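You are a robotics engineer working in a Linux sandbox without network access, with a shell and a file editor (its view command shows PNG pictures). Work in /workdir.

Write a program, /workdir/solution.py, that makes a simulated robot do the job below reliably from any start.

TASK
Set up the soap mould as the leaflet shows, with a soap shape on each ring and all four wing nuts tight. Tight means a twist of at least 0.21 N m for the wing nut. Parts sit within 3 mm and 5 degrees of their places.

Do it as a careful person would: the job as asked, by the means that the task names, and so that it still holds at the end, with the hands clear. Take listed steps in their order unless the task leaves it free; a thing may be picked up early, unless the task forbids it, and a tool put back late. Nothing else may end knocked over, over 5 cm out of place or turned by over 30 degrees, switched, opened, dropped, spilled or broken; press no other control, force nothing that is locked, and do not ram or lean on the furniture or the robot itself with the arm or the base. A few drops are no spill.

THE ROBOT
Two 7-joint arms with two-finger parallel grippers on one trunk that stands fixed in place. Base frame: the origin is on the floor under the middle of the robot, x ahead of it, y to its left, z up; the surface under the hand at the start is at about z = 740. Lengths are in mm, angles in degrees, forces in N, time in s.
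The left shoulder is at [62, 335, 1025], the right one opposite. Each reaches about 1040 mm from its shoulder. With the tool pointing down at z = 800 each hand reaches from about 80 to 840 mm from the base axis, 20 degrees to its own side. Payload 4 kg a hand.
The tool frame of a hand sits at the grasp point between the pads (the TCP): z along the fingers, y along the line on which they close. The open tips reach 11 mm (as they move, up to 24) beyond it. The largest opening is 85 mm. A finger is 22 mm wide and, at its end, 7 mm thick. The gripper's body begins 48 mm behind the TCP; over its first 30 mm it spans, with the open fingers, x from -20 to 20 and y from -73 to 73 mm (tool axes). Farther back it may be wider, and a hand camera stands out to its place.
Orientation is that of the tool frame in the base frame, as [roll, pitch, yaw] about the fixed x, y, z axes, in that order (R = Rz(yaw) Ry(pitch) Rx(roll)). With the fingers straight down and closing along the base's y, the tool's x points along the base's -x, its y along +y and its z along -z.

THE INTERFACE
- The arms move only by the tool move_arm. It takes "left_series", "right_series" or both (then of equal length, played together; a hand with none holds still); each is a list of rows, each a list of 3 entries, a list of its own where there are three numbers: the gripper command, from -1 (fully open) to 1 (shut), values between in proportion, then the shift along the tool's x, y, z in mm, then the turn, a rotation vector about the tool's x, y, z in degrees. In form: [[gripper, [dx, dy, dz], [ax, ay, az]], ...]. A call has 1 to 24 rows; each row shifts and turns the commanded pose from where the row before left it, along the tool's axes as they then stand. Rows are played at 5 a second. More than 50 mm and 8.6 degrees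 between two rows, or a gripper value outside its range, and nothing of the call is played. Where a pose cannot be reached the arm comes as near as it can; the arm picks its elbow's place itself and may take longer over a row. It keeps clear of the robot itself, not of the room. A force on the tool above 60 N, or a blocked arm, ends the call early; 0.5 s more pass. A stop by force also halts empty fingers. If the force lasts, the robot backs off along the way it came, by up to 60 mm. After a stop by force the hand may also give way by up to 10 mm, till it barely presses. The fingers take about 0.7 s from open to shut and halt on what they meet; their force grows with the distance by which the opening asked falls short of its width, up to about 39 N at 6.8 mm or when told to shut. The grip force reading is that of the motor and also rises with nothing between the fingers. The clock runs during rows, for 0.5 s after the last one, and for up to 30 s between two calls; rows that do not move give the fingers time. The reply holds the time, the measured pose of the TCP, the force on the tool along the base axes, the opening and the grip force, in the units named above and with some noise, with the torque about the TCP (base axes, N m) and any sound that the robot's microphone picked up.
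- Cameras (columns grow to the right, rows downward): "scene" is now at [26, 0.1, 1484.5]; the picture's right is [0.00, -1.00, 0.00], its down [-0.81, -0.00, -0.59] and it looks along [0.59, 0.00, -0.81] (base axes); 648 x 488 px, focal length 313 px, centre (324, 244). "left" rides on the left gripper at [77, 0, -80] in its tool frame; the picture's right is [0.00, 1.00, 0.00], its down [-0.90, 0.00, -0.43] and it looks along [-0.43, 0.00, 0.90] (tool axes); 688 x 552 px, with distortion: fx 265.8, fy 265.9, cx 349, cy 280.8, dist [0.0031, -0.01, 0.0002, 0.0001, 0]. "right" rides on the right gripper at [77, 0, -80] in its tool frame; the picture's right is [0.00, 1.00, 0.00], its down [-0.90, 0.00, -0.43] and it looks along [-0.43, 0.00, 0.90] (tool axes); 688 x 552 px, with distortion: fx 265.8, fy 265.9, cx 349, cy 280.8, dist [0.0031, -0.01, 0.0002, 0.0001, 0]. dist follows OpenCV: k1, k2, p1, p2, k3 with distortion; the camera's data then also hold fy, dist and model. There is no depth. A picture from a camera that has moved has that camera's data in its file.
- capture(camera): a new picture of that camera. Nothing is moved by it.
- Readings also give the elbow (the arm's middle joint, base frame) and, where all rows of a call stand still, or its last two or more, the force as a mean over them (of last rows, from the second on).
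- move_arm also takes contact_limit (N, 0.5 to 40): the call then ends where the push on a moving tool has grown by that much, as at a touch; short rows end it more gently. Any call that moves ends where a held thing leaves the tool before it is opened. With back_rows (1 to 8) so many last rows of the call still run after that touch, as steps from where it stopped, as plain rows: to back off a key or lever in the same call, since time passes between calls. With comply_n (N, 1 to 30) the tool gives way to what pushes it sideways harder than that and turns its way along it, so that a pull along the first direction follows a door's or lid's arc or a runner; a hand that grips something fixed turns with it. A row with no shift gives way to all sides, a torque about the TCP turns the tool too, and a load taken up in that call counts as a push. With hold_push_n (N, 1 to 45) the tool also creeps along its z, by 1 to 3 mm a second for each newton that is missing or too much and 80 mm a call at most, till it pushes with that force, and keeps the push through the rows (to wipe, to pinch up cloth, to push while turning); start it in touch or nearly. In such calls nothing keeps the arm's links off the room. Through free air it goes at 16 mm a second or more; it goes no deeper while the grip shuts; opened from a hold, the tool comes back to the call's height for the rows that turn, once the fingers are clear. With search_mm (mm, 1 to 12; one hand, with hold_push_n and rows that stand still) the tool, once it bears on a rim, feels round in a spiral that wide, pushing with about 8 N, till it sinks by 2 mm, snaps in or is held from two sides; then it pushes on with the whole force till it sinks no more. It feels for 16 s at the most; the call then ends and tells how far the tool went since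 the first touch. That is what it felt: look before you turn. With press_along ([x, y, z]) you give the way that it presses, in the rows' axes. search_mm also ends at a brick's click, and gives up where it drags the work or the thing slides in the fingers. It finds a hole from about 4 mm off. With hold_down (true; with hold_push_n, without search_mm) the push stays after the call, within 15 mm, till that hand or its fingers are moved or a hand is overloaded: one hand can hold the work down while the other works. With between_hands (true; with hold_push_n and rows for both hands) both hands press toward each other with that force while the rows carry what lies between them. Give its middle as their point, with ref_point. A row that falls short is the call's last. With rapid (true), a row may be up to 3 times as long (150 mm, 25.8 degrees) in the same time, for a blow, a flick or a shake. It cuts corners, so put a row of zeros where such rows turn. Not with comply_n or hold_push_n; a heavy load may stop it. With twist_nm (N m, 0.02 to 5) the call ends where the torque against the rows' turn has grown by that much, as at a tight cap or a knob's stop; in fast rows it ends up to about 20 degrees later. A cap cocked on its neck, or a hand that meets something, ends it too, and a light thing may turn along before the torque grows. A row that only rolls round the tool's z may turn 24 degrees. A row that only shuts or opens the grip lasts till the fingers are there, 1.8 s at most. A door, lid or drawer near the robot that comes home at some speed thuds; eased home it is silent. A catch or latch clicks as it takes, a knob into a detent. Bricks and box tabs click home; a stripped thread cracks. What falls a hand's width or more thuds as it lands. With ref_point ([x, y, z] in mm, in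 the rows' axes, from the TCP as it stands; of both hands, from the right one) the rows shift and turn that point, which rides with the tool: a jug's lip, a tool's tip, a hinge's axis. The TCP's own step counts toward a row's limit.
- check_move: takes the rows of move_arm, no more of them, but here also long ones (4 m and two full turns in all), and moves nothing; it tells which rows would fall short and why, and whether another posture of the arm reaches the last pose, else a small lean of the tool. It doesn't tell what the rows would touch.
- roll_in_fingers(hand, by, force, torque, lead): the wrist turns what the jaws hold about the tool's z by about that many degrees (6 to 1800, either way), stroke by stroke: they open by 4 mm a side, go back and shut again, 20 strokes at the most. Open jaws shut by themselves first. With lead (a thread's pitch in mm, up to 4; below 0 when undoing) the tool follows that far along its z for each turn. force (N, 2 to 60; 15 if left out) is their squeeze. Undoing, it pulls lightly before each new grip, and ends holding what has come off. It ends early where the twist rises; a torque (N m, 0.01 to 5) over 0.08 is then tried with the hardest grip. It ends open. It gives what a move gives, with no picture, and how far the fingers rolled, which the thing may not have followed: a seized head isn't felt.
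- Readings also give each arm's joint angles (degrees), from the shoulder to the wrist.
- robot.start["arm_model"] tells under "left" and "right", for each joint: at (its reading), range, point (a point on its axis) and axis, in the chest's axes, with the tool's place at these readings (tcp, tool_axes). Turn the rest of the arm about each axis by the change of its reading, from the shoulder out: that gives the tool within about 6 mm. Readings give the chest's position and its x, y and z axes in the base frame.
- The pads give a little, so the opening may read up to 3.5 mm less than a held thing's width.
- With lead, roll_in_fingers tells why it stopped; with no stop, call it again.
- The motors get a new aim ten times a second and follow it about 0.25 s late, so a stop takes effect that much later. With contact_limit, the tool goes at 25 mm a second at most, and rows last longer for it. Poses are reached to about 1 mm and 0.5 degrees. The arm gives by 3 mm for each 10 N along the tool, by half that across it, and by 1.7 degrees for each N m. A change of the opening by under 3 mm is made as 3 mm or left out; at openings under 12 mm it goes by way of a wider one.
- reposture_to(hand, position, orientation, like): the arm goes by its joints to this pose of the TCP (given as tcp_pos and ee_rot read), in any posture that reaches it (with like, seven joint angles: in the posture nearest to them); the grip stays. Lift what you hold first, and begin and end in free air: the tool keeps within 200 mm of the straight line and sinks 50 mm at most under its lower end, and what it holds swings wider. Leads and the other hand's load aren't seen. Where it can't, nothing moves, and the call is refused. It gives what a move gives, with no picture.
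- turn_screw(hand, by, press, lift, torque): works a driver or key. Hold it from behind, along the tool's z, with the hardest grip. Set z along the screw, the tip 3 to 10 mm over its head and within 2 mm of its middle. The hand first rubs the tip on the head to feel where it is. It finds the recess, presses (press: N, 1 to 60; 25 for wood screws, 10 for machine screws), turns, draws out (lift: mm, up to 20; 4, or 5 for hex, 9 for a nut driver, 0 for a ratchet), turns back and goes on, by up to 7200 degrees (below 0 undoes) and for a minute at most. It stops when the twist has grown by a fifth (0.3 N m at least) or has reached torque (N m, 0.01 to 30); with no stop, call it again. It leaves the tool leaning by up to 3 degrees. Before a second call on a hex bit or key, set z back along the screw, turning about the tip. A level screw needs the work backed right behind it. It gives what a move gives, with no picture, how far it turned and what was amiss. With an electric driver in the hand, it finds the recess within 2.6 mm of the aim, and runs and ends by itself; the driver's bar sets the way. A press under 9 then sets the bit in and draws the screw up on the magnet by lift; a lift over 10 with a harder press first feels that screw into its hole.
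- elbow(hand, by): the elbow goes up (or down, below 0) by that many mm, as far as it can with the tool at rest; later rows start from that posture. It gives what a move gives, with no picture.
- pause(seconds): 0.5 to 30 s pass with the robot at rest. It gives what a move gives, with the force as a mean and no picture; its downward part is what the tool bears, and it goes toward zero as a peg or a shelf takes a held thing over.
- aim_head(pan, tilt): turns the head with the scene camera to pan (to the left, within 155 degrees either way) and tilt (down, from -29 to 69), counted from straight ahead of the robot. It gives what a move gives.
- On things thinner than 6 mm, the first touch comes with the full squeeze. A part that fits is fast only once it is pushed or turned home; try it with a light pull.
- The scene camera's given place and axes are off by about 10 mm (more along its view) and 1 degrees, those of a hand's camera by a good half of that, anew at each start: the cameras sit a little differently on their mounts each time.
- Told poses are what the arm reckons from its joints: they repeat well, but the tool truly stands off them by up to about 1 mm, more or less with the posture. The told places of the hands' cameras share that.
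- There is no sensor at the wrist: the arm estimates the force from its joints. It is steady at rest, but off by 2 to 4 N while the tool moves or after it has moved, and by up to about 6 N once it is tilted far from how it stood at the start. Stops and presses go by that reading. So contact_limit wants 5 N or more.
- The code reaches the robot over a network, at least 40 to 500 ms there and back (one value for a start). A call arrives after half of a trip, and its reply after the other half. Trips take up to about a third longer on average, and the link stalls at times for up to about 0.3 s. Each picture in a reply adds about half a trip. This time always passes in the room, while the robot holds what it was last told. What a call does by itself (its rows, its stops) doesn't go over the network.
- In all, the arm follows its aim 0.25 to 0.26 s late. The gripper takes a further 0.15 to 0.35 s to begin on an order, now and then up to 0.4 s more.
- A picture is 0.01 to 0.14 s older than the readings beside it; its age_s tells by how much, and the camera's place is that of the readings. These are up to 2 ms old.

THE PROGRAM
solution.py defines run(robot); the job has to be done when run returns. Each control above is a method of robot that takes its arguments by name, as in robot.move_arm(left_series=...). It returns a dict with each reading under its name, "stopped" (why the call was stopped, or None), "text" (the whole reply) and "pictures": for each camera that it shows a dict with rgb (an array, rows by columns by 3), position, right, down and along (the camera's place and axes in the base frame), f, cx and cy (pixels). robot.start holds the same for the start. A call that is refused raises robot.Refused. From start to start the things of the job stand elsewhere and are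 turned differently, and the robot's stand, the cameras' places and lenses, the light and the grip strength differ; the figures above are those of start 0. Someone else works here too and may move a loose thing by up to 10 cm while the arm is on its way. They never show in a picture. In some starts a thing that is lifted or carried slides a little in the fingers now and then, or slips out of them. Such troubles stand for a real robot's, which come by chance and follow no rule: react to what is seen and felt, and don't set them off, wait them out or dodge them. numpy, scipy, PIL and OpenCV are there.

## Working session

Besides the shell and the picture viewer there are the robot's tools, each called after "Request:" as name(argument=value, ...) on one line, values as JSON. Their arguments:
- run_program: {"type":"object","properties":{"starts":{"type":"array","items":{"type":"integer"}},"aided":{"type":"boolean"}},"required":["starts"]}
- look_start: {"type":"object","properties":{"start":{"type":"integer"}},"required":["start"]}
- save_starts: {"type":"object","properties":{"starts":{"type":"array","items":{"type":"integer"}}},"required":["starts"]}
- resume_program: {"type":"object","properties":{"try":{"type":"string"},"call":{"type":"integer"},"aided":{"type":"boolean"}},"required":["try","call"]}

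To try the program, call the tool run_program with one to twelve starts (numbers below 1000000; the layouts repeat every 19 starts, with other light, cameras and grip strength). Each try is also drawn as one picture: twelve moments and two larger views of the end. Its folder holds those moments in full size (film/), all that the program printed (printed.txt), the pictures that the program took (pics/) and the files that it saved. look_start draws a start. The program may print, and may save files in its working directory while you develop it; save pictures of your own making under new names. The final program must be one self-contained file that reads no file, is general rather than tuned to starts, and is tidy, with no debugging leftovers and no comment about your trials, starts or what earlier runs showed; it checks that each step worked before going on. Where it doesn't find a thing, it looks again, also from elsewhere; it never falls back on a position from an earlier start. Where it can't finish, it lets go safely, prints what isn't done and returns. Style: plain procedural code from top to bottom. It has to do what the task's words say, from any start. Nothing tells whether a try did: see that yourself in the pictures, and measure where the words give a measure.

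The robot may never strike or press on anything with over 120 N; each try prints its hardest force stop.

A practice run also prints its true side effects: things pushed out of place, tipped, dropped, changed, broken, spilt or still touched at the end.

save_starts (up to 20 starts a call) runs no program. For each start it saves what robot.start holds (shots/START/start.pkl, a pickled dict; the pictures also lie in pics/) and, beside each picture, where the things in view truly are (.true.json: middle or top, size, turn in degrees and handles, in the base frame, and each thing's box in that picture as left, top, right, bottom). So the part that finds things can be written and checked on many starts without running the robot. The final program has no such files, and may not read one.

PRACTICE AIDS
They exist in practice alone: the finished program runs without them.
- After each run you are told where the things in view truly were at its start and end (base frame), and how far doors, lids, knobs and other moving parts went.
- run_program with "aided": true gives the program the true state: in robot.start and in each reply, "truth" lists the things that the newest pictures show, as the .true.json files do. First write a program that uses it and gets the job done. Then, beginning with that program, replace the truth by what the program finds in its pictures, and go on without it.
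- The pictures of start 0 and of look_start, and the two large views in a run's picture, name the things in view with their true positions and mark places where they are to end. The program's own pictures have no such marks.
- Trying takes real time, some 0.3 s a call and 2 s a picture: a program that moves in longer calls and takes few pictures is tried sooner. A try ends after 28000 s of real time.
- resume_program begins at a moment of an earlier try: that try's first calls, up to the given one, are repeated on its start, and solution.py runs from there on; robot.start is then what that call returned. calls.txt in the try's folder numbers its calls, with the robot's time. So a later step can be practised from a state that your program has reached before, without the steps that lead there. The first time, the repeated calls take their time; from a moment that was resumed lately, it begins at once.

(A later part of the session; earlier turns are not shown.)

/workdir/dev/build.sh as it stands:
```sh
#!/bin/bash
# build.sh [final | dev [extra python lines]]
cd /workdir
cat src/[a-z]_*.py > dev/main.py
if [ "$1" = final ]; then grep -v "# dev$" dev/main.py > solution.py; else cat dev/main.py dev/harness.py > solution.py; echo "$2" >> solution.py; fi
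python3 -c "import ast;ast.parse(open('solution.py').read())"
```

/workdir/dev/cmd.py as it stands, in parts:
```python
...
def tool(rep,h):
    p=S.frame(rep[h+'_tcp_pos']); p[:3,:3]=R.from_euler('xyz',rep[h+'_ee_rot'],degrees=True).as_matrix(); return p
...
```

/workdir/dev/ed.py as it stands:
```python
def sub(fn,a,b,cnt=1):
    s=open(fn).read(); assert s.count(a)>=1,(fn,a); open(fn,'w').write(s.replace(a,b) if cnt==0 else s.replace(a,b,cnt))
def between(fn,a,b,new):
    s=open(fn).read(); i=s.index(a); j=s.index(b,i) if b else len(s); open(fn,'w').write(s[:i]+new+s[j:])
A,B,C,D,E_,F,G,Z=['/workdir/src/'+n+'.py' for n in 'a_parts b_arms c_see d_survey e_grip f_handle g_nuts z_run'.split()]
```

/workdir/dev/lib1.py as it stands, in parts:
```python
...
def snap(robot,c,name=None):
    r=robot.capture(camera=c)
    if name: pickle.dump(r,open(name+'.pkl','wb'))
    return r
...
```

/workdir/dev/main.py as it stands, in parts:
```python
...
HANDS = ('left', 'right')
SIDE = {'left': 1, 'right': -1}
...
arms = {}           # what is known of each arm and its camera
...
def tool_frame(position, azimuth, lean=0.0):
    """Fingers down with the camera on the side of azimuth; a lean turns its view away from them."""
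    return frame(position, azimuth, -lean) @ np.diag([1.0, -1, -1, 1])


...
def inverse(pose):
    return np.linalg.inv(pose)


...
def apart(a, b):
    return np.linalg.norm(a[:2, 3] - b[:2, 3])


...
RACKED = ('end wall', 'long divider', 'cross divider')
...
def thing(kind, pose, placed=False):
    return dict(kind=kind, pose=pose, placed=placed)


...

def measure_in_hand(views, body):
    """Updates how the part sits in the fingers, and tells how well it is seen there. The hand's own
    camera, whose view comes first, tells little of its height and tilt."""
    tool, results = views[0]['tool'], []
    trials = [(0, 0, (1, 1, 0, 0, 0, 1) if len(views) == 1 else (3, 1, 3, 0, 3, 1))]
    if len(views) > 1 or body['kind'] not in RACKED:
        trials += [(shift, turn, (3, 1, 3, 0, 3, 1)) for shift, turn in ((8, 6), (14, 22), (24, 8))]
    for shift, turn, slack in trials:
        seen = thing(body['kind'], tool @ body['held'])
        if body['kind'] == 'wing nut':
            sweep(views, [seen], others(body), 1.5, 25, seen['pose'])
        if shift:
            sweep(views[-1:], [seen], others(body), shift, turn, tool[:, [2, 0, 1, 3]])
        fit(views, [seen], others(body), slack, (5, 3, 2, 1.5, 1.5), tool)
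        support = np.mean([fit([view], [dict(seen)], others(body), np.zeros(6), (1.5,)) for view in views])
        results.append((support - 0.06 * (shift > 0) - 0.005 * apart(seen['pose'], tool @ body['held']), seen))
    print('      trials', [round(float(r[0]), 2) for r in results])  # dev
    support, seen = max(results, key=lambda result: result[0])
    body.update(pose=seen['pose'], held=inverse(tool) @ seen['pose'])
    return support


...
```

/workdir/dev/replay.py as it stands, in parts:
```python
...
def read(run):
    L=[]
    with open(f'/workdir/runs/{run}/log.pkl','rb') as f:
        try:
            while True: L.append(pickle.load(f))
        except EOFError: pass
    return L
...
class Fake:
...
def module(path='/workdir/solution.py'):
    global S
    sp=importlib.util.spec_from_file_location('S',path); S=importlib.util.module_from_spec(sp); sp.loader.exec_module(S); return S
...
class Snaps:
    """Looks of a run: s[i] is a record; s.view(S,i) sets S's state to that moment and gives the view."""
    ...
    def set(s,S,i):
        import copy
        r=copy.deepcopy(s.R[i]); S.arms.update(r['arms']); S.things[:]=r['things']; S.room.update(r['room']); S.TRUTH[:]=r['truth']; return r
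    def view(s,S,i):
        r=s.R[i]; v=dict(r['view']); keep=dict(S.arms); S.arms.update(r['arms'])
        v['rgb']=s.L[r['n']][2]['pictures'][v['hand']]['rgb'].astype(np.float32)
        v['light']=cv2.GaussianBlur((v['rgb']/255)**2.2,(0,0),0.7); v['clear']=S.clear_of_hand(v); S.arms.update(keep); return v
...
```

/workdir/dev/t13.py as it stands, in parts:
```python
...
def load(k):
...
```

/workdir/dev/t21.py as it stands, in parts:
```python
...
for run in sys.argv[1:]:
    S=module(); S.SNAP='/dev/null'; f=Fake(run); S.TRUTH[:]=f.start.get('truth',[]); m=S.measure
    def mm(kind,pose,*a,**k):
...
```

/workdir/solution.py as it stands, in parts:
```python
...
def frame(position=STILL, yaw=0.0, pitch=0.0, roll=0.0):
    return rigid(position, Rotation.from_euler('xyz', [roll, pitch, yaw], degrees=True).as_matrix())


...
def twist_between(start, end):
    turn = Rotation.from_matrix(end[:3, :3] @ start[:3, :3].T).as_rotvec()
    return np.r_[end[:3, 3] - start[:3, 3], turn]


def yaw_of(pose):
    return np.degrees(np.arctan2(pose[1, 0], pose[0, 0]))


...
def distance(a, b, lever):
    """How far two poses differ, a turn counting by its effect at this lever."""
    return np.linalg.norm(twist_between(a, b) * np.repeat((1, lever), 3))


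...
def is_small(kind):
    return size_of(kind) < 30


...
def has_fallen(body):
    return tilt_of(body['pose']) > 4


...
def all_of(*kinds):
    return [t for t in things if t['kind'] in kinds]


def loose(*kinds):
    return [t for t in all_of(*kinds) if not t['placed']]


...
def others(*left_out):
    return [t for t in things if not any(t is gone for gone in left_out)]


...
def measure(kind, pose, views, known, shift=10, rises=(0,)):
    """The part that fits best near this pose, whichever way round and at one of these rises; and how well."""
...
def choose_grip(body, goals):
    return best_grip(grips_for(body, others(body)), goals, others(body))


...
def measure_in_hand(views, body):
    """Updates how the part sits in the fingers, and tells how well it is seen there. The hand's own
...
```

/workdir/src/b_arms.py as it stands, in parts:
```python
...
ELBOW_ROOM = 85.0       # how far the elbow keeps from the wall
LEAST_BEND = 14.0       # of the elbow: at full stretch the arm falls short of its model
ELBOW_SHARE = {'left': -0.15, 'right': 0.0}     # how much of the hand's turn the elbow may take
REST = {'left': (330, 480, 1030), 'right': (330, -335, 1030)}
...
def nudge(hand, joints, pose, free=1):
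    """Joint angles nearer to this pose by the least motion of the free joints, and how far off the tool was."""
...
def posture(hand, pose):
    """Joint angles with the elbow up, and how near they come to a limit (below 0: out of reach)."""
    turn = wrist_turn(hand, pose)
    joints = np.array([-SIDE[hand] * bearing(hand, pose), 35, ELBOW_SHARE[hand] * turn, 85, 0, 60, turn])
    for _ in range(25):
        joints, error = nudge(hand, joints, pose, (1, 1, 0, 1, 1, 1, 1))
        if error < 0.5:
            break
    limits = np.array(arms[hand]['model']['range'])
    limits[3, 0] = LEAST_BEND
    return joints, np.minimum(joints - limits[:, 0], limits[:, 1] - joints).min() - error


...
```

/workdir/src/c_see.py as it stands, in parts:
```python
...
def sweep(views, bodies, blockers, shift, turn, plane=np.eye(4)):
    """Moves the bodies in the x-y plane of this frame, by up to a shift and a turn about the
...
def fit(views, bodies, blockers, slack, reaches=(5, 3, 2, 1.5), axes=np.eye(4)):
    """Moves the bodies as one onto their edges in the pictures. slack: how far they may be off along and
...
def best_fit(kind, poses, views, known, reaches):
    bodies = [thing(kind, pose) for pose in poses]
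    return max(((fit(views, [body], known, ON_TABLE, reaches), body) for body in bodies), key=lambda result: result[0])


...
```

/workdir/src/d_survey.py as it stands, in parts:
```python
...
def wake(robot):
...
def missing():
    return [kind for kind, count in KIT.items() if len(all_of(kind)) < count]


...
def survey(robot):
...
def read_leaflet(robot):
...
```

```bash
cd /workdir && python3 - <<'E'
exec(open('/workdir/dev/ed.py').read())
sub(B,"    limits[3, 0] = LEAST_BEND\n","")
sub(B,"LEAST_BEND = 14.0       # of the elbow: at full stretch the arm falls short of its model\n","")
sub(B,"""    return joints, np.minimum(joints - limits[:, 0], limits[:, 1] - joints).min() - error
""","""    margin = np.minimum(joints - limits[:, 0], limits[:, 1] - joints).min()
    return joints, margin if error < 0.5 else min(margin, 0) - error
""")
E
dev/build.sh dev "VERBOSE=True"; OMP_NUM_THREADS=1 timeout 300 python3 dev/t28.py
cat > dev/t29.py <<'E'
# how often the IK fails to converge on poses that it reaches with more iterations
import sys; sys.path.insert(0,'/workdir/dev')
from replay import *
S=module(); sn=Snaps('032_start210'); sn.set(S,len(sn.R)-1); rng=np.random.default_rng(0)
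n=slow=0
for _ in range(2500):
    hand=S.HANDS[rng.integers(2)]; p=S.tool_frame((rng.uniform(200,860),S.SIDE[hand]*rng.uniform(-250,600),rng.uniform(760,1100)),rng.uniform(0,360),rng.choice([0,0,12,-12,24,-20,34,-30,48]))
    j,m=S.posture(hand,p)
    e=S.nudge(hand,j,p)[1]
    lim=np.array(S.arms[hand]['model']['range']); old=np.minimum(j-lim[:,0],lim[:,1]-j).min()-e
    if old>4 and m<4: slow+=1; print(hand,p[:3,3].round(),j.round(),round(e,2),round(old,1))
    n+=m>4
print(n,slow)
E
OMP_NUM_THREADS=1 timeout 300 python3 dev/t29.py; nproc; (OMP_NUM_THREADS=1 timeout 500 python3 dev/t15.py 0 > /tmp/a.txt & OMP_NUM_THREADS=1 timeout 500 python3 dev/t15.py 1 > /tmp/b.txt; wait; cat /tmp/a.txt /tmp/b.txt)
```

```text
750 [(np.float64(29.1), np.float64(27.1)), (np.float64(29.1), np.float64(20.8))]
760 [(np.float64(22.1), np.float64(20.1)), (np.float64(22.2), np.float64(20.2))]
765 [(np.float64(17.6), np.float64(15.6)), (np.float64(17.7), np.float64(15.7))]
770 [(np.float64(11.5), np.float64(9.5)), (np.float64(11.7), np.float64(9.7))]
775 [(np.float64(2.2), np.float64(-1.0)), (np.float64(1.9), np.float64(-1.0))]
781 [(np.float64(19.6), np.float64(-7.2)), (np.float64(3.8), np.float64(-13.8))]
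790 [(np.float64(-15.6), np.float64(-37.6)), (np.float64(-15.9), np.float64(-38.3))]
1640 0
2
start20  17
start24 loL80/34 16
start27  16
start30  92
start4 flR58/20 22
start10 wiL68/29 54
start14 loL76/23 16Traceback (most recent call last):
  File "/workdir/dev/t15.py", line 13, in <module>
    o=[x for x in [(choose_relay(b,goals),b) for b in loose(kind)] if x[0]]
                    ~~~~~~~~~~~~^^^^^^^^^
  File "/workdir/dev/main.py", line 1497, in choose_relay
    spots, grips = free_spots(body), sum(grips_for(body, others(body)), [])
                   ~~~~~~~~~~^^^^^^
  File "/workdir/dev/main.py", line 1449, in free_spots
    gaps = np.where(beyond_table(points).max(1) < 0.25 * half[0], 50.0, 0.0)
                    ~~~~~~~~~~~~^^^^^^^^
  File "/workdir/dev/main.py", line 1338, in beyond_table
    return (points[..., :2] @ room['table'][:, :2].T + room['table'][:, 2]).max(-1)
                              ~~~~~~~~~~~~~^^^^^^^
TypeError: tuple indices must be integers or slices, not tuple
```

```bash
cd /workdir && python3 - <<'E'
import pickle,glob
V={}
for d in sorted(glob.glob('runs/03[02]*_start*/snap.pkl')):
    with open(d,'rb') as f:
        while True:
            r=pickle.load(f)
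            if r['caller']=='read_leaflet': V[d.split('/')[1]]=(r['arms'],r['things'],r['room']); break
pickle.dump(V,open('dev/surveys.pkl','wb'))
E
(OMP_NUM_THREADS=1 timeout 550 python3 dev/t15.py 0 > /tmp/a.txt 2>&1 & OMP_NUM_THREADS=1 timeout 550 python3 dev/t15.py 1 > /tmp/b.txt 2>&1; wait; cat /tmp/a.txt /tmp/b.txt)
```

```text
start200 RELAYl192 64
start202  51
start204 loL76/23 15
start206  21
start208 enR66/29 RELAYr37 67
start210 cross divider:NONE 15
start212  14
start214 loL79/34 15
start216  11
start201  89
start203  55
start205  32
start207 RELAYl51 28
start209 RELAYr42 RELAYl51 wing nut:NONE 80
start211  38
start213 flR59/20 19
start215 enR82/20 16
```

```bash
cd /workdir && cat > dev/t30.py <<'E'
# old against new code on logged pictures: hover measures of large parts, nuts in hand
import sys,io,contextlib,copy; sys.path.insert(0,'/workdir/dev')
from replay import *
O=module('/workdir/runs/032_start205/solution.py'); S=module()
for run in sys.argv[1:]:
    sn=Snaps(run); out=[]; nuts=[]
    for i,r in enumerate(sn.R):
        if r['caller']=='take' and r['body'] and not S.is_small(r['body']['kind']) and not S.has_fallen(r['body']) and r['view']['tool'][2,3]>r['body']['pose'][2,3]+95:
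            res=[]
            for M in (O,S):
                q=sn.set(M,i); v=sn.view(M,i); b=q['body']; res.append(M.measure(b['kind'],b['pose'],[v],M.others(b)))
            d=S.distance(res[0][1]['pose'],res[1][1]['pose'],60)
            if d>1: out.append('%d %s %.2f>%.2f d%.1f (old %.1f new %.1f from before)'%(i,b['kind'],res[0][0],res[1][0],d,S.distance(b['pose'],res[0][1]['pose'],60),S.distance(b['pose'],res[1][1]['pose'],60)))
        if r['caller']=='see_held' and r['body']['kind']=='wing nut':
            res=[]
            for M in (O,S):
                q=sn.set(M,i); v=sn.view(M,i); b=q['body']; was=b['held']
                with contextlib.redirect_stdout(io.StringIO()): res.append((M.measure_in_hand([v],b),b['held']))
            t=S.twist_between(res[0][1],res[1][1]); nuts.append('%.2f>%.2f'%(res[0][0],res[1][0])+('[%s %s]'%(t[:3].round(1),np.degrees(t[3:]).round()) if np.linalg.norm(t[:3])>0.6 else ''))
    print(run,out,'\n   ',' '.join(nuts),flush=True)
E
(OMP_NUM_THREADS=1 timeout 550 python3 dev/t30.py 032_start{205,206,207,208,209,210} > /tmp/a.txt 2>&1 & OMP_NUM_THREADS=1 timeout 550 python3 dev/t30.py 032_start{211,212,213,214,215} > /tmp/b.txt 2>&1; wait; cat /tmp/a.txt /tmp/b.txt)
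```

```text
032_start205 [] 
    0.67>0.67 0.77>0.77 0.76>0.76 0.77>0.77 0.88>0.88 0.89>0.89 0.85>0.84 0.87>0.87
032_start206 [] 
    0.82>0.82 0.83>0.83 0.80>0.80 0.79>0.79 0.84>0.84 0.83>0.83 0.89>0.89 0.90>0.90
032_start207 [] 
    0.84>0.84 0.84>0.84 0.85>0.85 0.82>0.82 0.80>0.80 0.76>0.76 0.76>0.76 0.79>0.79
032_start208 [] 
    0.79>0.79 0.84>0.84 0.85>0.83[[ 0.7 -0.  -1.1] [ 0. -0.  0.]] 0.76>0.76 0.79>0.76 0.80>0.80 0.78>0.84 0.79>0.79
032_start209 [] 
    0.72>0.72 0.73>0.73 0.74>0.74 0.73>0.73 0.67>0.68 0.83>0.83 0.78>0.78 0.74>0.74
032_start210 ['75 cross divider 0.55>0.91 d66.1 (old 30.8 new 35.3 from before)', '76 cross divider 0.63>0.73 d17.4 (old 10.2 new 27.6 from before)', '77 cross divider 0.64>0.82 d47.1 (old 3.4 new 43.7 from before)', '87 cross divider 0.83>0.93 d13.5 (old 18.1 new 31.6 from before)'] 
    0.82>0.82 0.81>0.81 0.63>0.64 0.72>0.72 0.73>0.75 0.73>0.73 0.90>0.90 0.88>0.88
032_start211 [] 
    0.87>0.87 0.84>0.84 0.43>0.77[[ 0.2  1.1 -0. ] [0. 0. 9.]] 0.54>0.70[[-0.   1.3 -0. ] [0. 0. 8.]] 0.73>0.73 0.68>0.68 0.76>0.76 0.72>0.72
032_start212 [] 
    0.83>0.83 0.78>0.78 0.75>0.76 0.67>0.67 0.75>0.75 0.79>0.79 0.89>0.88 0.81>0.81
032_start213 [] 
    0.70>0.70 0.66>0.66 0.40>0.56[[-0.3 -1.2  0.4] [-0.  0. -7.]] 0.72>0.69 0.72>0.72 0.80>0.80 0.77>0.77 0.83>0.83 0.84>0.84
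032_start214 [] 
    0.81>0.80 0.85>0.85 0.79>0.79 0.70>0.70 0.75>0.76 0.74>0.74 0.72>0.71 0.65>0.65
032_start215 [] 
    0.75>0.75 0.73>0.73 0.30>0.49[[-0.2 -0.8  0. ] [-0. -0. 10.]] 0.67>0.67 0.64>0.64 0.73>0.74 0.69>0.69 0.78>0.76 0.73>0.73
```

```bash
cd /workdir && grep -v "^  #" runs/032_start209/debug.txt | grep -E "^wing nut|found .* wing nut|hover wing|stock wing" | cut -c1-100; cat > dev/t31.py <<'E'
import sys; sys.path.insert(0,'/workdir/dev')
from replay import *
O=module('/workdir/runs/032_start205/solution.py'); S=module(); sn=Snaps('032_start209')
i=[i for i,r in enumerate(sn.R) if r['caller']=='take' and r['body']['kind']=='wing nut'][0]
for M in (O,S):
    sn.set(M,i); print([ (t['kind'],t['pose'][:2,3].round(),round(M.yaw_of(t['pose']))) for t in M.all_of('leaflet','base')])
    for stud in M.all_of('stud'):
        goals=[stud['pose']@M.frame((0,0,6),t) for t in range(0,360,45)]
        print(stud['pose'][:2,3].round(),[(b['pose'][:2,3].round(),g and (g['hand'],round(g['score']))) for b in M.loose('wing nut') for g in [M.choose_grip(b,goals)]])
E
OMP_NUM_THREADS=1 timeout 300 python3 dev/t31.py
```

```text
      found 0.79 wing nut 0.77 at [371.4 254.4 749. ] 147.0
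      found 0.70 wing nut 0.52 at [675.1 146.3 749. ] 154.4
      found 0.64 wing nut 0.69 at [718.3 297.9 749. ] -2.1
      found 0.41 wing nut 0.71 at [491.4 488.3 749. ] 115.0
      found 0.32 wing nut 0.25 at [389.7 569.9 749. ] 178.8
      found 0.30 wing nut 0.24 at [425.4 569.8 749. ] 0.5
      found 0.29 wing nut 0.26 at [453.8 573.  749. ] 179.1
      found 0.33 wing nut 0.26 at [ 331.  -203.9  749. ] 91.0
      found 0.22 wing nut 0.19 at [330.3 173.3 749. ] 89.3
      found 0.20 wing nut 0.10 at [210.6 201.  749. ] 97.4
      found 0.19 wing nut 0.18 at [330.4 203.8 749. ] 89.1
      found 0.26 wing nut 0.20 at [ 330.6 -267.1  749. ] 88.8
      found 0.23 wing nut 0.18 at [326.2 125.3 749. ] 89.4
      found 0.21 wing nut 0.07 at [ 197.6 -263.4  749. ] 144.4
      found 0.21 wing nut 0.11 at [274.3 119.4 749. ] 23.1
wing nut left 121  
      hover wing nut 0.90 at [371.4 253.9 749. ] 145.9
wing nut left 55 RELAY 
      hover wing nut 0.91 at [491.5 487.7 749. ] 113.6
      found 0.43 wing nut 0.73 at [371.1   5.2 749. ] 163.4
      found 0.32 wing nut 0.24 at [ 330.6 -193.7  749. ] 91.9
      found 0.21 wing nut 0.18 at [330.6 191.5 749. ] 88.9
      found 0.20 wing nut 0.08 at [203.6 195.  749. ] 6.7
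      found 0.18 wing nut 0.21 at [330.5 154.1 749. ] 88.9
      found 0.65 wing nut 0.66 at [674.8 148.7 749. ] 155.0
      found 0.33 wing nut 0.28 at [371.4 569.8 749. ] 0.5
      found 0.30 wing nut 0.29 at [538.5 572.9 749. ] -0.8
      found 0.30 wing nut 0.28 at [ 333.6 -117.3  749. ] 85.4
wing nut right 153  
      hover wing nut 0.93 at [370.3   4.4 749. ] 164.7
wing nut left 153  
      hover wing nut 0.83 at [718.3 297.2 749. ] -4.2
wing nut left 157  
      hover wing nut 0.92 at [675.3 147.8 749. ] 154.7
[('leaflet', array([755.,  42.]), 2), ('base', array([544., -50.]), 90)]
[ 634. -163.] [(array([371., 254.]), ('left', 121)), (array([491., 488.]), ('left', 121)), (array([718., 298.]), ('left', 121))]
[ 454. -162.] [(array([371., 254.]), ('right', 98)), (array([491., 488.]), None), (array([718., 298.]), None)]
[634.  61.] [(array([371., 254.]), ('left', 139)), (array([491., 488.]), ('left', 157)), (array([718., 298.]), ('left', 157))]
[454.  62.] [(array([371., 254.]), ('left', 139)), (array([491., 488.]), ('left', 157)), (array([718., 298.]), ('left', 157))]
[('leaflet', array([755.,  42.]), 2), ('base', array([544., -50.]), 90)]
[ 634. -163.] [(array([371., 254.]), ('left', 121)), (array([491., 488.]), ('left', 121)), (array([718., 298.]), ('left', 121))]
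[ 454. -162.] [(array([371., 254.]), ('right', 98)), (array([491., 488.]), None), (array([718., 298.]), None)]
[634.  61.] [(array([371., 254.]), ('left', 140)), (array([491., 488.]), ('left', 157)), (array([718., 298.]), ('left', 157))]
[454.  62.] [(array([371., 254.]), ('left', 140)), (array([491., 488.]), ('left', 157)), (array([718., 298.]), ('left', 157))]
```

View /workdir/runs/032_start209/film.png

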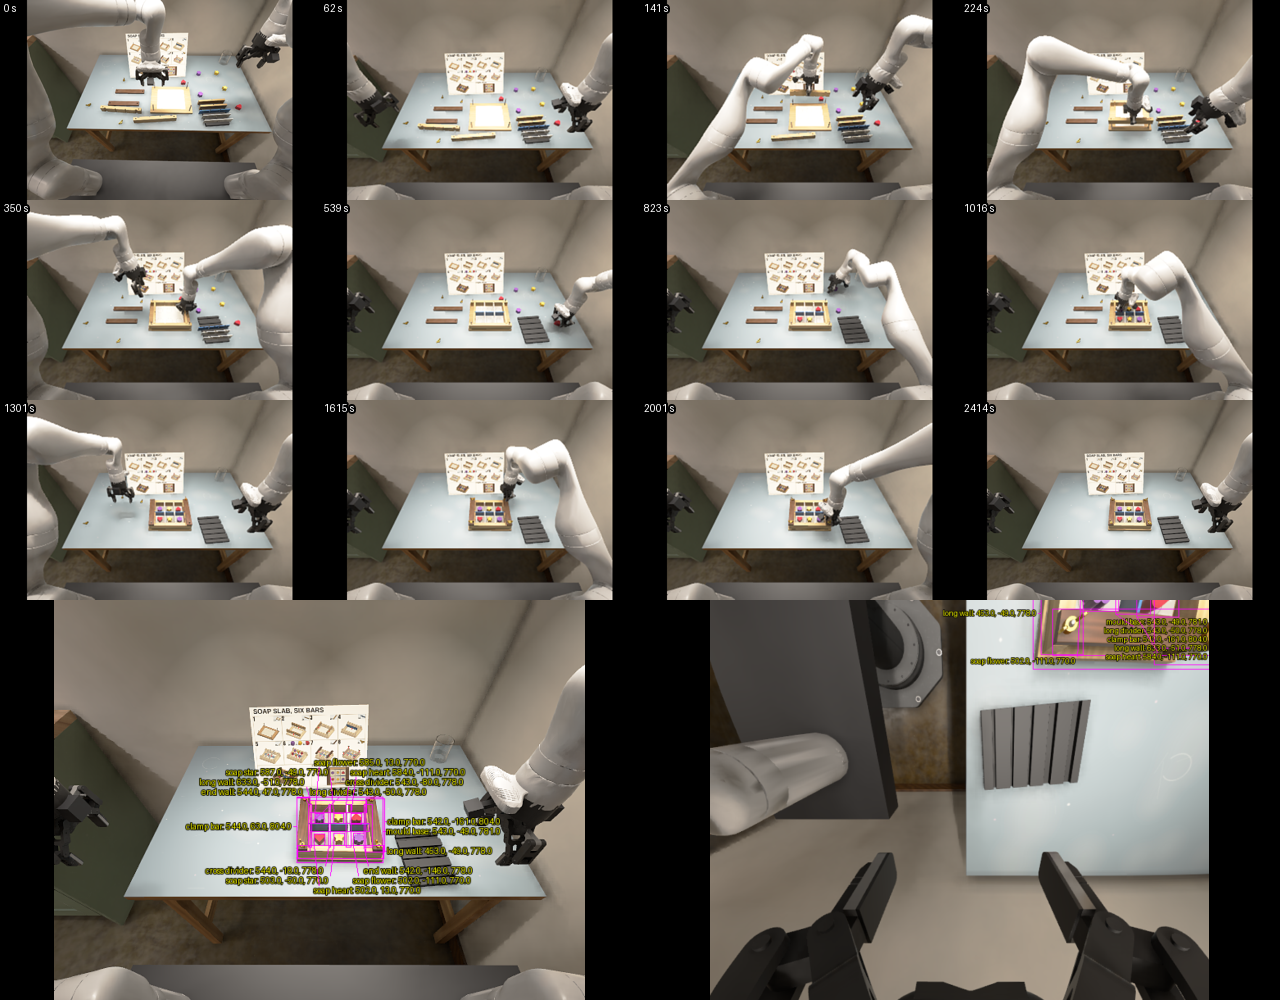

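```bash
cd /workdir && python3 - <<'E'
exec(open('/workdir/dev/ed.py').read())
sub(F,"""    tool, results = views[0]['tool'], []
    trials = [(0, 0, (1, 1, 0, 0, 0, 1) if len(views) == 1 else (3, 1, 3, 0, 3, 1))]
    if len(views) > 1 or body['kind'] not in RACKED:
        trials += [(shift, turn, (3, 1, 3, 0, 3, 1)) for shift, turn in ((8, 6), (14, 22), (24, 8))]
    for shift, turn, slack in trials:
        seen = thing(body['kind'], tool @ body['held'])
        if body['kind'] == 'wing nut':
            sweep(views, [seen], others(body), 1.5, 25, seen['pose'])
        if shift:
            sweep(views[-1:], [seen], others(body), shift, turn, tool[:, [2, 0, 1, 3]])
        fit(views, [seen], others(body), slack, (5, 3, 2, 1.5, 1.5), tool)
""","""    tool, results = views[0]['tool'], []
    trials = [(0, 0, (1, 1, 0, 0, 0) if len(views) == 1 else (3, 1, 3, 0, 3))]
    if len(views) > 1 or body['kind'] not in RACKED:
        trials += [(shift, turn, (3, 1, 3, 0, 3)) for shift, turn in ((8, 6), (14, 22), (24, 8))]
    spins = (0, 14, -14) if body['kind'] == 'wing nut' else (0,)    # its round hub can roll between the pads
    for (shift, turn, slack), spin in product(trials, spins):
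        seen = thing(body['kind'], tool @ body['held'] @ frame(yaw=spin))
        if shift:
            sweep(views[-1:], [seen], others(body), shift, turn, tool[:, [2, 0, 1, 3]])
        fit(views, [seen], others(body), (*slack, max(*spins, 2) / 2), (5, 3, 2, 1.5, 1.5), tool)
""")
E
dev/build.sh dev "VERBOSE=True"; sed -i "s/if r\['caller'\]=='take' and/if 0 and/" dev/t30.py
(OMP_NUM_THREADS=1 timeout 550 python3 dev/t30.py 032_start{205,206,207,208,209,210} > /tmp/a.txt 2>&1 & OMP_NUM_THREADS=1 timeout 550 python3 dev/t30.py 032_start{211,212,213,214,215} > /tmp/b.txt 2>&1; wait; cat /tmp/a.txt /tmp/b.txt)
```

```text
032_start205 [] 
    0.67>0.69 0.77>0.76 0.76>0.76 0.77>0.77[[ 1.2 -0.  -1.2] [ 0.  0. -0.]] 0.88>0.88 0.89>0.89 0.85>0.87 0.87>0.86
032_start206 [] 
    0.82>0.81 0.83>0.83 0.80>0.78 0.79>0.78 0.84>0.84 0.83>0.83 0.89>0.89 0.90>0.90
032_start207 [] 
    0.84>0.84 0.84>0.84 0.85>0.84 0.82>0.84 0.80>0.79 0.76>0.75 0.76>0.81 0.79>0.79
032_start208 [] 
    0.79>0.80 0.84>0.84 0.85>0.84 0.76>0.77 0.79>0.79 0.80>0.80 0.78>0.78 0.79>0.81
032_start209 [] 
    0.72>0.74 0.73>0.72 0.74>0.71 0.73>0.73 0.67>0.70 0.83>0.83 0.78>0.78 0.74>0.74[[-0.6 -0.   0.4] [-0. -1. -0.]]
032_start210 [] 
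    0.82>0.82 0.81>0.83 0.63>0.64 0.72>0.71 0.73>0.72 0.73>0.73 0.90>0.90 0.88>0.88
032_start211 [] 
    0.87>0.87 0.84>0.83 0.43>0.74[[ 0.2  1.1 -0. ] [0. 0. 9.]] 0.54>0.70[[-0.   1.3  0. ] [0. 0. 8.]] 0.73>0.74 0.68>0.71[[ 1.4  0.1 -1.6] [0. 1. 0.]] 0.76>0.75 0.72>0.71
032_start212 [] 
    0.83>0.82 0.78>0.81 0.75>0.76 0.67>0.66 0.75>0.76 0.79>0.79 0.89>0.89 0.81>0.84
032_start213 [] 
    0.70>0.68 0.66>0.65 0.40>0.53[[-1.9 -1.2  2.8] [ 0.  0. -8.]] 0.72>0.71 0.72>0.75 0.80>0.80 0.77>0.75 0.83>0.83 0.84>0.84
032_start214 [] 
    0.81>0.81 0.85>0.84 0.79>0.80[[ 0.7 -0.  -0.7] [-0.  0.  0.]] 0.70>0.70 0.75>0.76 0.74>0.74 0.72>0.72 0.65>0.65
032_start215 [] 
    0.75>0.74 0.73>0.75 0.30>0.60 0.67>0.69 0.64>0.64 0.73>0.73 0.69>0.68 0.78>0.76 0.73>0.72
```

```bash
cd /workdir && cat > dev/t32.py <<'E'
# survey on logged pictures with the present code, against the true start poses where known
import sys,time,io,contextlib; sys.path.insert(0,'/workdir/dev')
from replay import *
import replay
def short_read(run):
    L=[]
    with open(f'/workdir/runs/{run}/log.pkl','rb') as f:
        try:
            for _ in range(110): L.append(pickle.load(f))
        except EOFError: pass
    return L
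replay.read=short_read
V=pickle.load(open('dev/surveys.pkl','rb'))
for run in sys.argv[1:]:
    S=module(); S.SNAP='/dev/null'; f=Fake(run); t0=time.time()
    try:
        with contextlib.redirect_stdout(io.StringIO()):
            S.wake(f); S.survey(f); plan=S.read_leaflet(f)
    except BaseException as e: print(run,'EXC',repr(e)); continue
    out=[]
    for b in S.things:
        old=min([t for t in V[run][1] if t['kind']==b['kind']],key=lambda t:S.apart(t['pose'],b['pose']))
        d=S.distance(old['pose'],b['pose'],60)
        if d>1: out.append('%s %s %.0f d%.0f'%(b['kind'],b['pose'][:3,3].round(),S.yaw_of(b['pose']),d))
    print(run,'missing',S.missing(),out,' '.join('%s%d,%d,%d'%(k[0],*p[:2,3],S.yaw_of(p)) for k,p in sorted(plan,key=lambda x:tuple(x[1][:2,3])) if k!='flower'),'%.0fs'%(time.time()-t0),flush=True)
E
(OMP_NUM_THREADS=1 timeout 550 python3 dev/t32.py 032_start{205,206,207,208,209,210} 030_start{200,201} > /tmp/a.txt 2>&1 & OMP_NUM_THREADS=1 timeout 550 python3 dev/t32.py 032_start{211,212,213,214,215,216} 030_start{202,203,204} > /tmp/b.txt 2>&1; wait; cat /tmp/a.txt /tmp/b.txt)
```

```text
032_start205 missing [] [] h-62,-41,0 s0,-41,0 s0,41,180 h62,41,180 29s
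032_start206 missing [] [] h-62,-41,0 s0,-41,0 s0,41,180 h62,41,180 25s
032_start207 missing [] [] h-62,-41,0 s0,-41,0 s0,41,180 h62,41,180 24s
032_start208 missing [] [] h-62,-41,0 s0,-41,0 s0,41,180 h62,41,180 26s
032_start209 missing ['wing nut'] [] h-62,-41,0 s0,-41,0 s0,41,180 h62,41,180 24s
032_start210 missing [] ['cross divider [ 409. -205.  748.] 90 d32'] h-62,-41,0 s0,-41,0 s0,41,180 h62,41,180 27s
030_start200 missing [] [] h-62,-41,0 s0,-41,0 s0,41,180 h62,41,180 26s
030_start201 missing [] [] h-62,-41,0 s0,-41,0 s0,41,180 h62,41,180 23s
032_start211 missing [] [] h-62,-41,0 s0,-41,0 s0,41,180 h62,41,180 28s
032_start212 missing [] [] h-62,-41,0 s0,-41,0 s0,41,180 h62,41,180 25s
032_start213 missing [] [] h-62,-41,0 s0,-41,0 s0,41,180 h62,41,180 24s
032_start214 missing [] [] h-62,-41,0 s0,-41,0 s0,41,180 h62,41,180 25s
032_start215 missing [] [] h-62,-41,0 s0,-41,0 s0,41,180 h62,41,180 23s
032_start216 missing [] [] h-62,-41,0 s0,-41,0 s0,41,180 h62,41,180 24s
030_start202 missing [] [] h-62,-41,0 s0,-41,0 s0,41,180 h62,41,180 22s
030_start203 missing [] [] h-62,-41,0 s0,-41,0 s0,41,180 h62,41,180 24s
030_start204 missing [] [] h-62,-41,0 s0,-41,0 s0,41,180 h62,41,180 23s
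```

```bash
cd /workdir && python3 - <<'E'
exec(open('/workdir/dev/ed.py').read())
sub(F,"""    trials = [(0, 0, (1, 1, 0, 0, 0) if len(views) == 1 else (3, 1, 3, 0, 3))]
    if len(views) > 1 or body['kind'] not in RACKED:
        trials += [(shift, turn, (3, 1, 3, 0, 3)) for shift, turn in ((8, 6), (14, 22), (24, 8))]
    spins = (0, 14, -14) if body['kind'] == 'wing nut' else (0,)    # its round hub can roll between the pads
    for (shift, turn, slack), spin in product(trials, spins):
        seen = thing(body['kind'], tool @ body['held'] @ frame(yaw=spin))
        if shift:
            sweep(views[-1:], [seen], others(body), shift, turn, tool[:, [2, 0, 1, 3]])
        fit(views, [seen], others(body), (*slack, max(*spins, 2) / 2), (5, 3, 2, 1.5, 1.5), tool)
""","""    trials = [(0, 0, (1, 1, 0, 0, 0, 1) if len(views) == 1 else (3, 1, 3, 0, 3, 1))]
    if len(views) > 1 or body['kind'] not in RACKED:
        trials += [(shift, turn, (3, 1, 3, 0, 3, 1)) for shift, turn in ((8, 6), (14, 22), (24, 8))]
    for shift, turn, slack in trials:
        seen = thing(body['kind'], tool @ body['held'])
        if shift:
            sweep(views[-1:], [seen], others(body), shift, turn, tool[:, [2, 0, 1, 3]])
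        fit(views, [seen], others(body), slack, (5, 3, 2, 1.5, 1.5), tool)
""")
sub(F,"""def measure_in_hand(views, body):""",'''def measure_roll(views, nut):
    """Updates how far a nut's round hub has rolled between the pads."""
    pose = views[0]['tool'] @ nut['held']
    seen = best_fit('wing nut', [pose @ frame(yaw=turn) for turn in (0, 14, -14)], views, others(nut), (5, 3, 2, 1.5))
    roll = yaw_of(inverse(pose) @ seen[1]['pose'])
    if abs(roll) > 3:
        nut['held'] = nut['held'] @ frame(yaw=roll)


def measure_in_hand(views, body):''')
sub(F,"""    tool, results = views[0]['tool'], []
    trials =""","""    if body['kind'] == 'wing nut':
        measure_roll(views, body)
    tool, results = views[0]['tool'], []
    trials =""")
E
dev/build.sh dev "VERBOSE=True"
(OMP_NUM_THREADS=1 timeout 550 python3 dev/t30.py 032_start{205,206,207,208,209,210} 030_start{201,202} > /tmp/a.txt 2>&1 & OMP_NUM_THREADS=1 timeout 550 python3 dev/t30.py 032_start{211,212,213,214,215} 030_start{203,204} > /tmp/b.txt 2>&1; wait; cat /tmp/a.txt /tmp/b.txt); ls runs | grep start9$
```

```text
032_start205 [] 
    0.67>0.67 0.77>0.77 0.76>0.76 0.77>0.77 0.88>0.88 0.89>0.89 0.85>0.85 0.87>0.87
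032_start206 [] 
    0.82>0.82 0.83>0.83 0.80>0.80 0.79>0.79 0.84>0.84 0.83>0.83 0.89>0.89 0.90>0.90
032_start207 [] 
    0.84>0.84 0.84>0.84 0.85>0.85 0.82>0.82 0.80>0.80 0.76>0.76 0.76>0.76 0.79>0.79
032_start208 [] 
    0.79>0.79 0.84>0.84 0.85>0.85 0.76>0.76 0.79>0.79 0.80>0.80 0.78>0.45[[-6.2  0.1  5. ] [  3. -14. -11.]] 0.79>0.79
032_start209 [] 
    0.72>0.72 0.73>0.73 0.74>0.74 0.73>0.73 0.67>0.67 0.83>0.83 0.78>0.78 0.74>0.74
032_start210 [] 
    0.82>0.82 0.81>0.81 0.63>0.63 0.72>0.72 0.73>0.73 0.73>0.73 0.90>0.90 0.88>0.88
030_start201 [] 
    0.85>0.85 0.89>0.89 0.78>0.78 0.85>0.85 0.77>0.77 0.78>0.78 0.76>0.76 0.78>0.78
030_start202 [] 
    0.62>0.62 0.70>0.70 0.79>0.79 0.68>0.68 0.76>0.76 0.79>0.79 0.79>0.79 0.88>0.88
032_start211 [] 
    0.87>0.87 0.84>0.84 0.43>0.74[[ 0.2  1.1 -0. ] [0. 0. 9.]] 0.54>0.69[[-0.   1.3  0. ] [0. 0. 8.]] 0.73>0.73 0.68>0.68 0.76>0.76 0.72>0.72
032_start212 [] 
    0.83>0.83 0.78>0.78 0.75>0.75 0.67>0.67 0.75>0.75 0.79>0.79 0.89>0.89 0.81>0.81
032_start213 [] 
    0.70>0.70 0.66>0.66 0.40>0.53[[-1.9 -1.2  2.8] [ 0.  0. -8.]] 0.72>0.72 0.72>0.72 0.80>0.80 0.77>0.77 0.83>0.83 0.84>0.84
032_start214 [] 
    0.81>0.81 0.85>0.85 0.79>0.79 0.70>0.70 0.75>0.75 0.74>0.74 0.72>0.72 0.65>0.65
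032_start215 [] 
    0.75>0.75 0.73>0.73 0.30>0.58 0.67>0.67 0.64>0.64 0.73>0.73 0.69>0.69 0.78>0.78 0.73>0.73
030_start203 [] 
    0.73>0.73 0.72>0.72 0.85>0.85 0.83>0.83 0.77>0.77 0.84>0.84 0.79>0.79 0.75>0.75
030_start204 [] 
    0.66>0.66 0.71>0.71 0.74>0.74 0.71>0.71 0.82>0.82 0.80>0.80 0.74>0.74 0.68>0.68
008_start9
024_start9
025_start9
```

```bash
cd /workdir && python3 - <<'E'
exec(open('/workdir/dev/ed.py').read())
between(F,"def measure_roll(views, nut):","def measure_in_hand(views, body):","")
sub(F,"""    if body['kind'] == 'wing nut':
        measure_roll(views, body)
""","")
sub(F,"""    for shift, turn, slack in trials:
        seen = thing(body['kind'], tool @ body['held'])
""","""    rolls = (0, 8, -8, 14, -14) if body['kind'] == 'wing nut' else (0,)     # a round hub can roll between the pads
    for (shift, turn, slack), roll in product(trials, rolls):
        seen = thing(body['kind'], tool @ body['held'] @ frame(yaw=roll))
""")
sub(F,"""        results.append((support - 0.06 * (shift > 0) - 0.005 * apart(seen['pose'], tool @ body['held']), seen))
""","""        doubt = 0.06 * (shift > 0) + 0.08 * (roll != 0) + 0.005 * apart(seen['pose'], tool @ body['held'])
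        results.append((support - doubt, seen))
""")
E
dev/build.sh dev "VERBOSE=True"
(OMP_NUM_THREADS=1 timeout 550 python3 dev/t30.py 032_start{205,206,207,208,209,210} 030_start{201,202} > /tmp/a.txt 2>&1 & OMP_NUM_THREADS=1 timeout 550 python3 dev/t30.py 032_start{211,212,213,214,215} 030_start{203,204} > /tmp/b.txt 2>&1; wait; cat /tmp/a.txt /tmp/b.txt); ls runs/025_start9/pics | head -40; grep -v "^  #" runs/025_start9/debug.txt | head -40
```

```text
032_start205 [] 
    0.67>0.67 0.77>0.77 0.76>0.76 0.77>0.77 0.88>0.88 0.89>0.89 0.85>0.85 0.87>0.87
032_start206 [] 
    0.82>0.82 0.83>0.83 0.80>0.80 0.79>0.79 0.84>0.84 0.83>0.83 0.89>0.89 0.90>0.90
032_start207 [] 
    0.84>0.84 0.84>0.84 0.85>0.85 0.82>0.82 0.80>0.80 0.76>0.76 0.76>0.76 0.79>0.79
032_start208 [] 
    0.79>0.79 0.84>0.84 0.85>0.85 0.76>0.76 0.79>0.79 0.80>0.80 0.78>0.78 0.79>0.79
032_start209 [] 
    0.72>0.72 0.73>0.73 0.74>0.74 0.73>0.73 0.67>0.67 0.83>0.83 0.78>0.78 0.74>0.74
032_start210 [] 
    0.82>0.82 0.81>0.81 0.63>0.63 0.72>0.72 0.73>0.73 0.73>0.73 0.90>0.90 0.88>0.88
030_start201 [] 
    0.85>0.85 0.89>0.89 0.78>0.78 0.85>0.85 0.77>0.77 0.78>0.78 0.76>0.76 0.78>0.78
030_start202 [] 
    0.62>0.62 0.70>0.70 0.79>0.79 0.68>0.68 0.76>0.76 0.79>0.79 0.79>0.79 0.88>0.88
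032_start211 [] 
    0.87>0.87 0.84>0.84 0.43>0.67[[ 0.2  1.1 -0. ] [ 0.  0. 10.]] 0.54>0.62[[-0.   1.3  0. ] [0. 0. 7.]] 0.73>0.73 0.68>0.68 0.76>0.76 0.72>0.72
032_start212 [] 
    0.83>0.83 0.78>0.78 0.75>0.75 0.67>0.67 0.75>0.75 0.79>0.79 0.89>0.89 0.81>0.81
032_start213 [] 
    0.70>0.70 0.66>0.66 0.40>0.45[[-1.9 -1.2  2.8] [ 0.  0. -8.]] 0.72>0.72 0.72>0.72 0.80>0.80 0.77>0.77 0.83>0.83 0.84>0.84
032_start214 [] 
    0.81>0.81 0.85>0.85 0.79>0.79 0.70>0.70 0.75>0.75 0.74>0.74 0.72>0.72 0.65>0.65
032_start215 [] 
    0.75>0.75 0.73>0.73 0.30>0.53 0.67>0.67 0.64>0.64 0.73>0.73 0.69>0.69 0.78>0.78 0.73>0.73
030_start203 [] 
    0.73>0.73 0.72>0.72 0.85>0.85 0.83>0.83 0.77>0.77 0.84>0.84 0.79>0.79 0.75>0.75
030_start204 [] 
    0.66>0.66 0.71>0.71 0.74>0.74 0.71>0.71 0.82>0.82 0.80>0.80 0.74>0.74 0.68>0.68
000_left.json
000_left.png
000_right.json
000_right.png
000_scene.json
000_scene.png
005_scene.json
005_scene.png
008_left.json
008_left.png
012_left.json
012_left.png
016_left.json
016_left.png
020_left.json
020_left.png
024_left.json
024_left.png
028_left.json
028_left.png
032_left.json
032_left.png
036_left.json
036_left.png
039_left.json
039_left.png
Giving up: the left camera does not show the mould base well enough.
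Not done: 2 x long wall to set, 2 x clamp bar to set, 2 x end wall to set, 1 x long divider to set, 2 x cross divider to set, 2 x heart to set, 2 x flower to set, 2 x star to set, 4 x wing nut to set, 4 x wing nut to tighten.
```

```bash
cd /workdir && python3 - <<'E'
import cv2,numpy as np
ims=[cv2.imread(f'runs/025_start9/pics/{n}.png') for n in ('000_scene','000_left','000_right','012_left','016_left','028_left')]
ims=[cv2.resize(i,(600,480)) for i in ims]
cv2.imwrite('dev/m1.png',np.vstack([np.hstack(ims[:3]),np.hstack(ims[3:])]))
E
cat dev/expo.py
```

```text
import cv2,glob,numpy as np,os,sys
R=[]
for k in sorted(map(int,os.listdir('/workdir/shots'))):
    for h in ('left','right','scene'):
        f=f'/workdir/shots/{k}/pics/000_{h}.png'
        im=cv2.imread(f); g=im.mean(2)
        gg=g.astype(np.float32); lap=cv2.Laplacian(gg,cv2.CV_32F)
        R.append((np.percentile(g,70),k,h,100*(g>250).mean(),np.median(np.abs(lap)),np.percentile(np.abs(cv2.Sobel(cv2.GaussianBlur(gg,(0,0),0.5),cv2.CV_32F,1,0)),99.8),im.reshape(-1,3).mean(0)/g.mean(),f))
H=[r for r in R if r[2]!='scene']
H.sort()
print(' '.join('%d%s:%d/%d%%'%(r[1],r[2][0],r[0],r[3]) for r in H))
S=sorted(r for r in R if r[2]=='scene'); print(' '.join('%d:%d/%d%%'%(r[1],r[0],r[3]) for r in S))
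pick=H[:2]+H[-3:]+sorted(H,key=lambda r:r[4])[-2:]+sorted(H,key=lambda r:r[5]/r[0])[:1]+sorted(H,key=lambda r:r[6][0]-r[6][2])[::len(H)-1]+S[:1]+S[-1:]
ims=[]
for r in pick:
    im=cv2.resize(cv2.imread(r[-1]),(400,320),interpolation=cv2.INTER_AREA); cv2.putText(im,'%d %s'%r[1:3],(5,20),0,.6,(0,255,0),2); ims.append(im)
cv2.imwrite('/workdir/dev/g.png',np.vstack([np.hstack(ims[i:i+4]) for i in (0,4,8)]))
```

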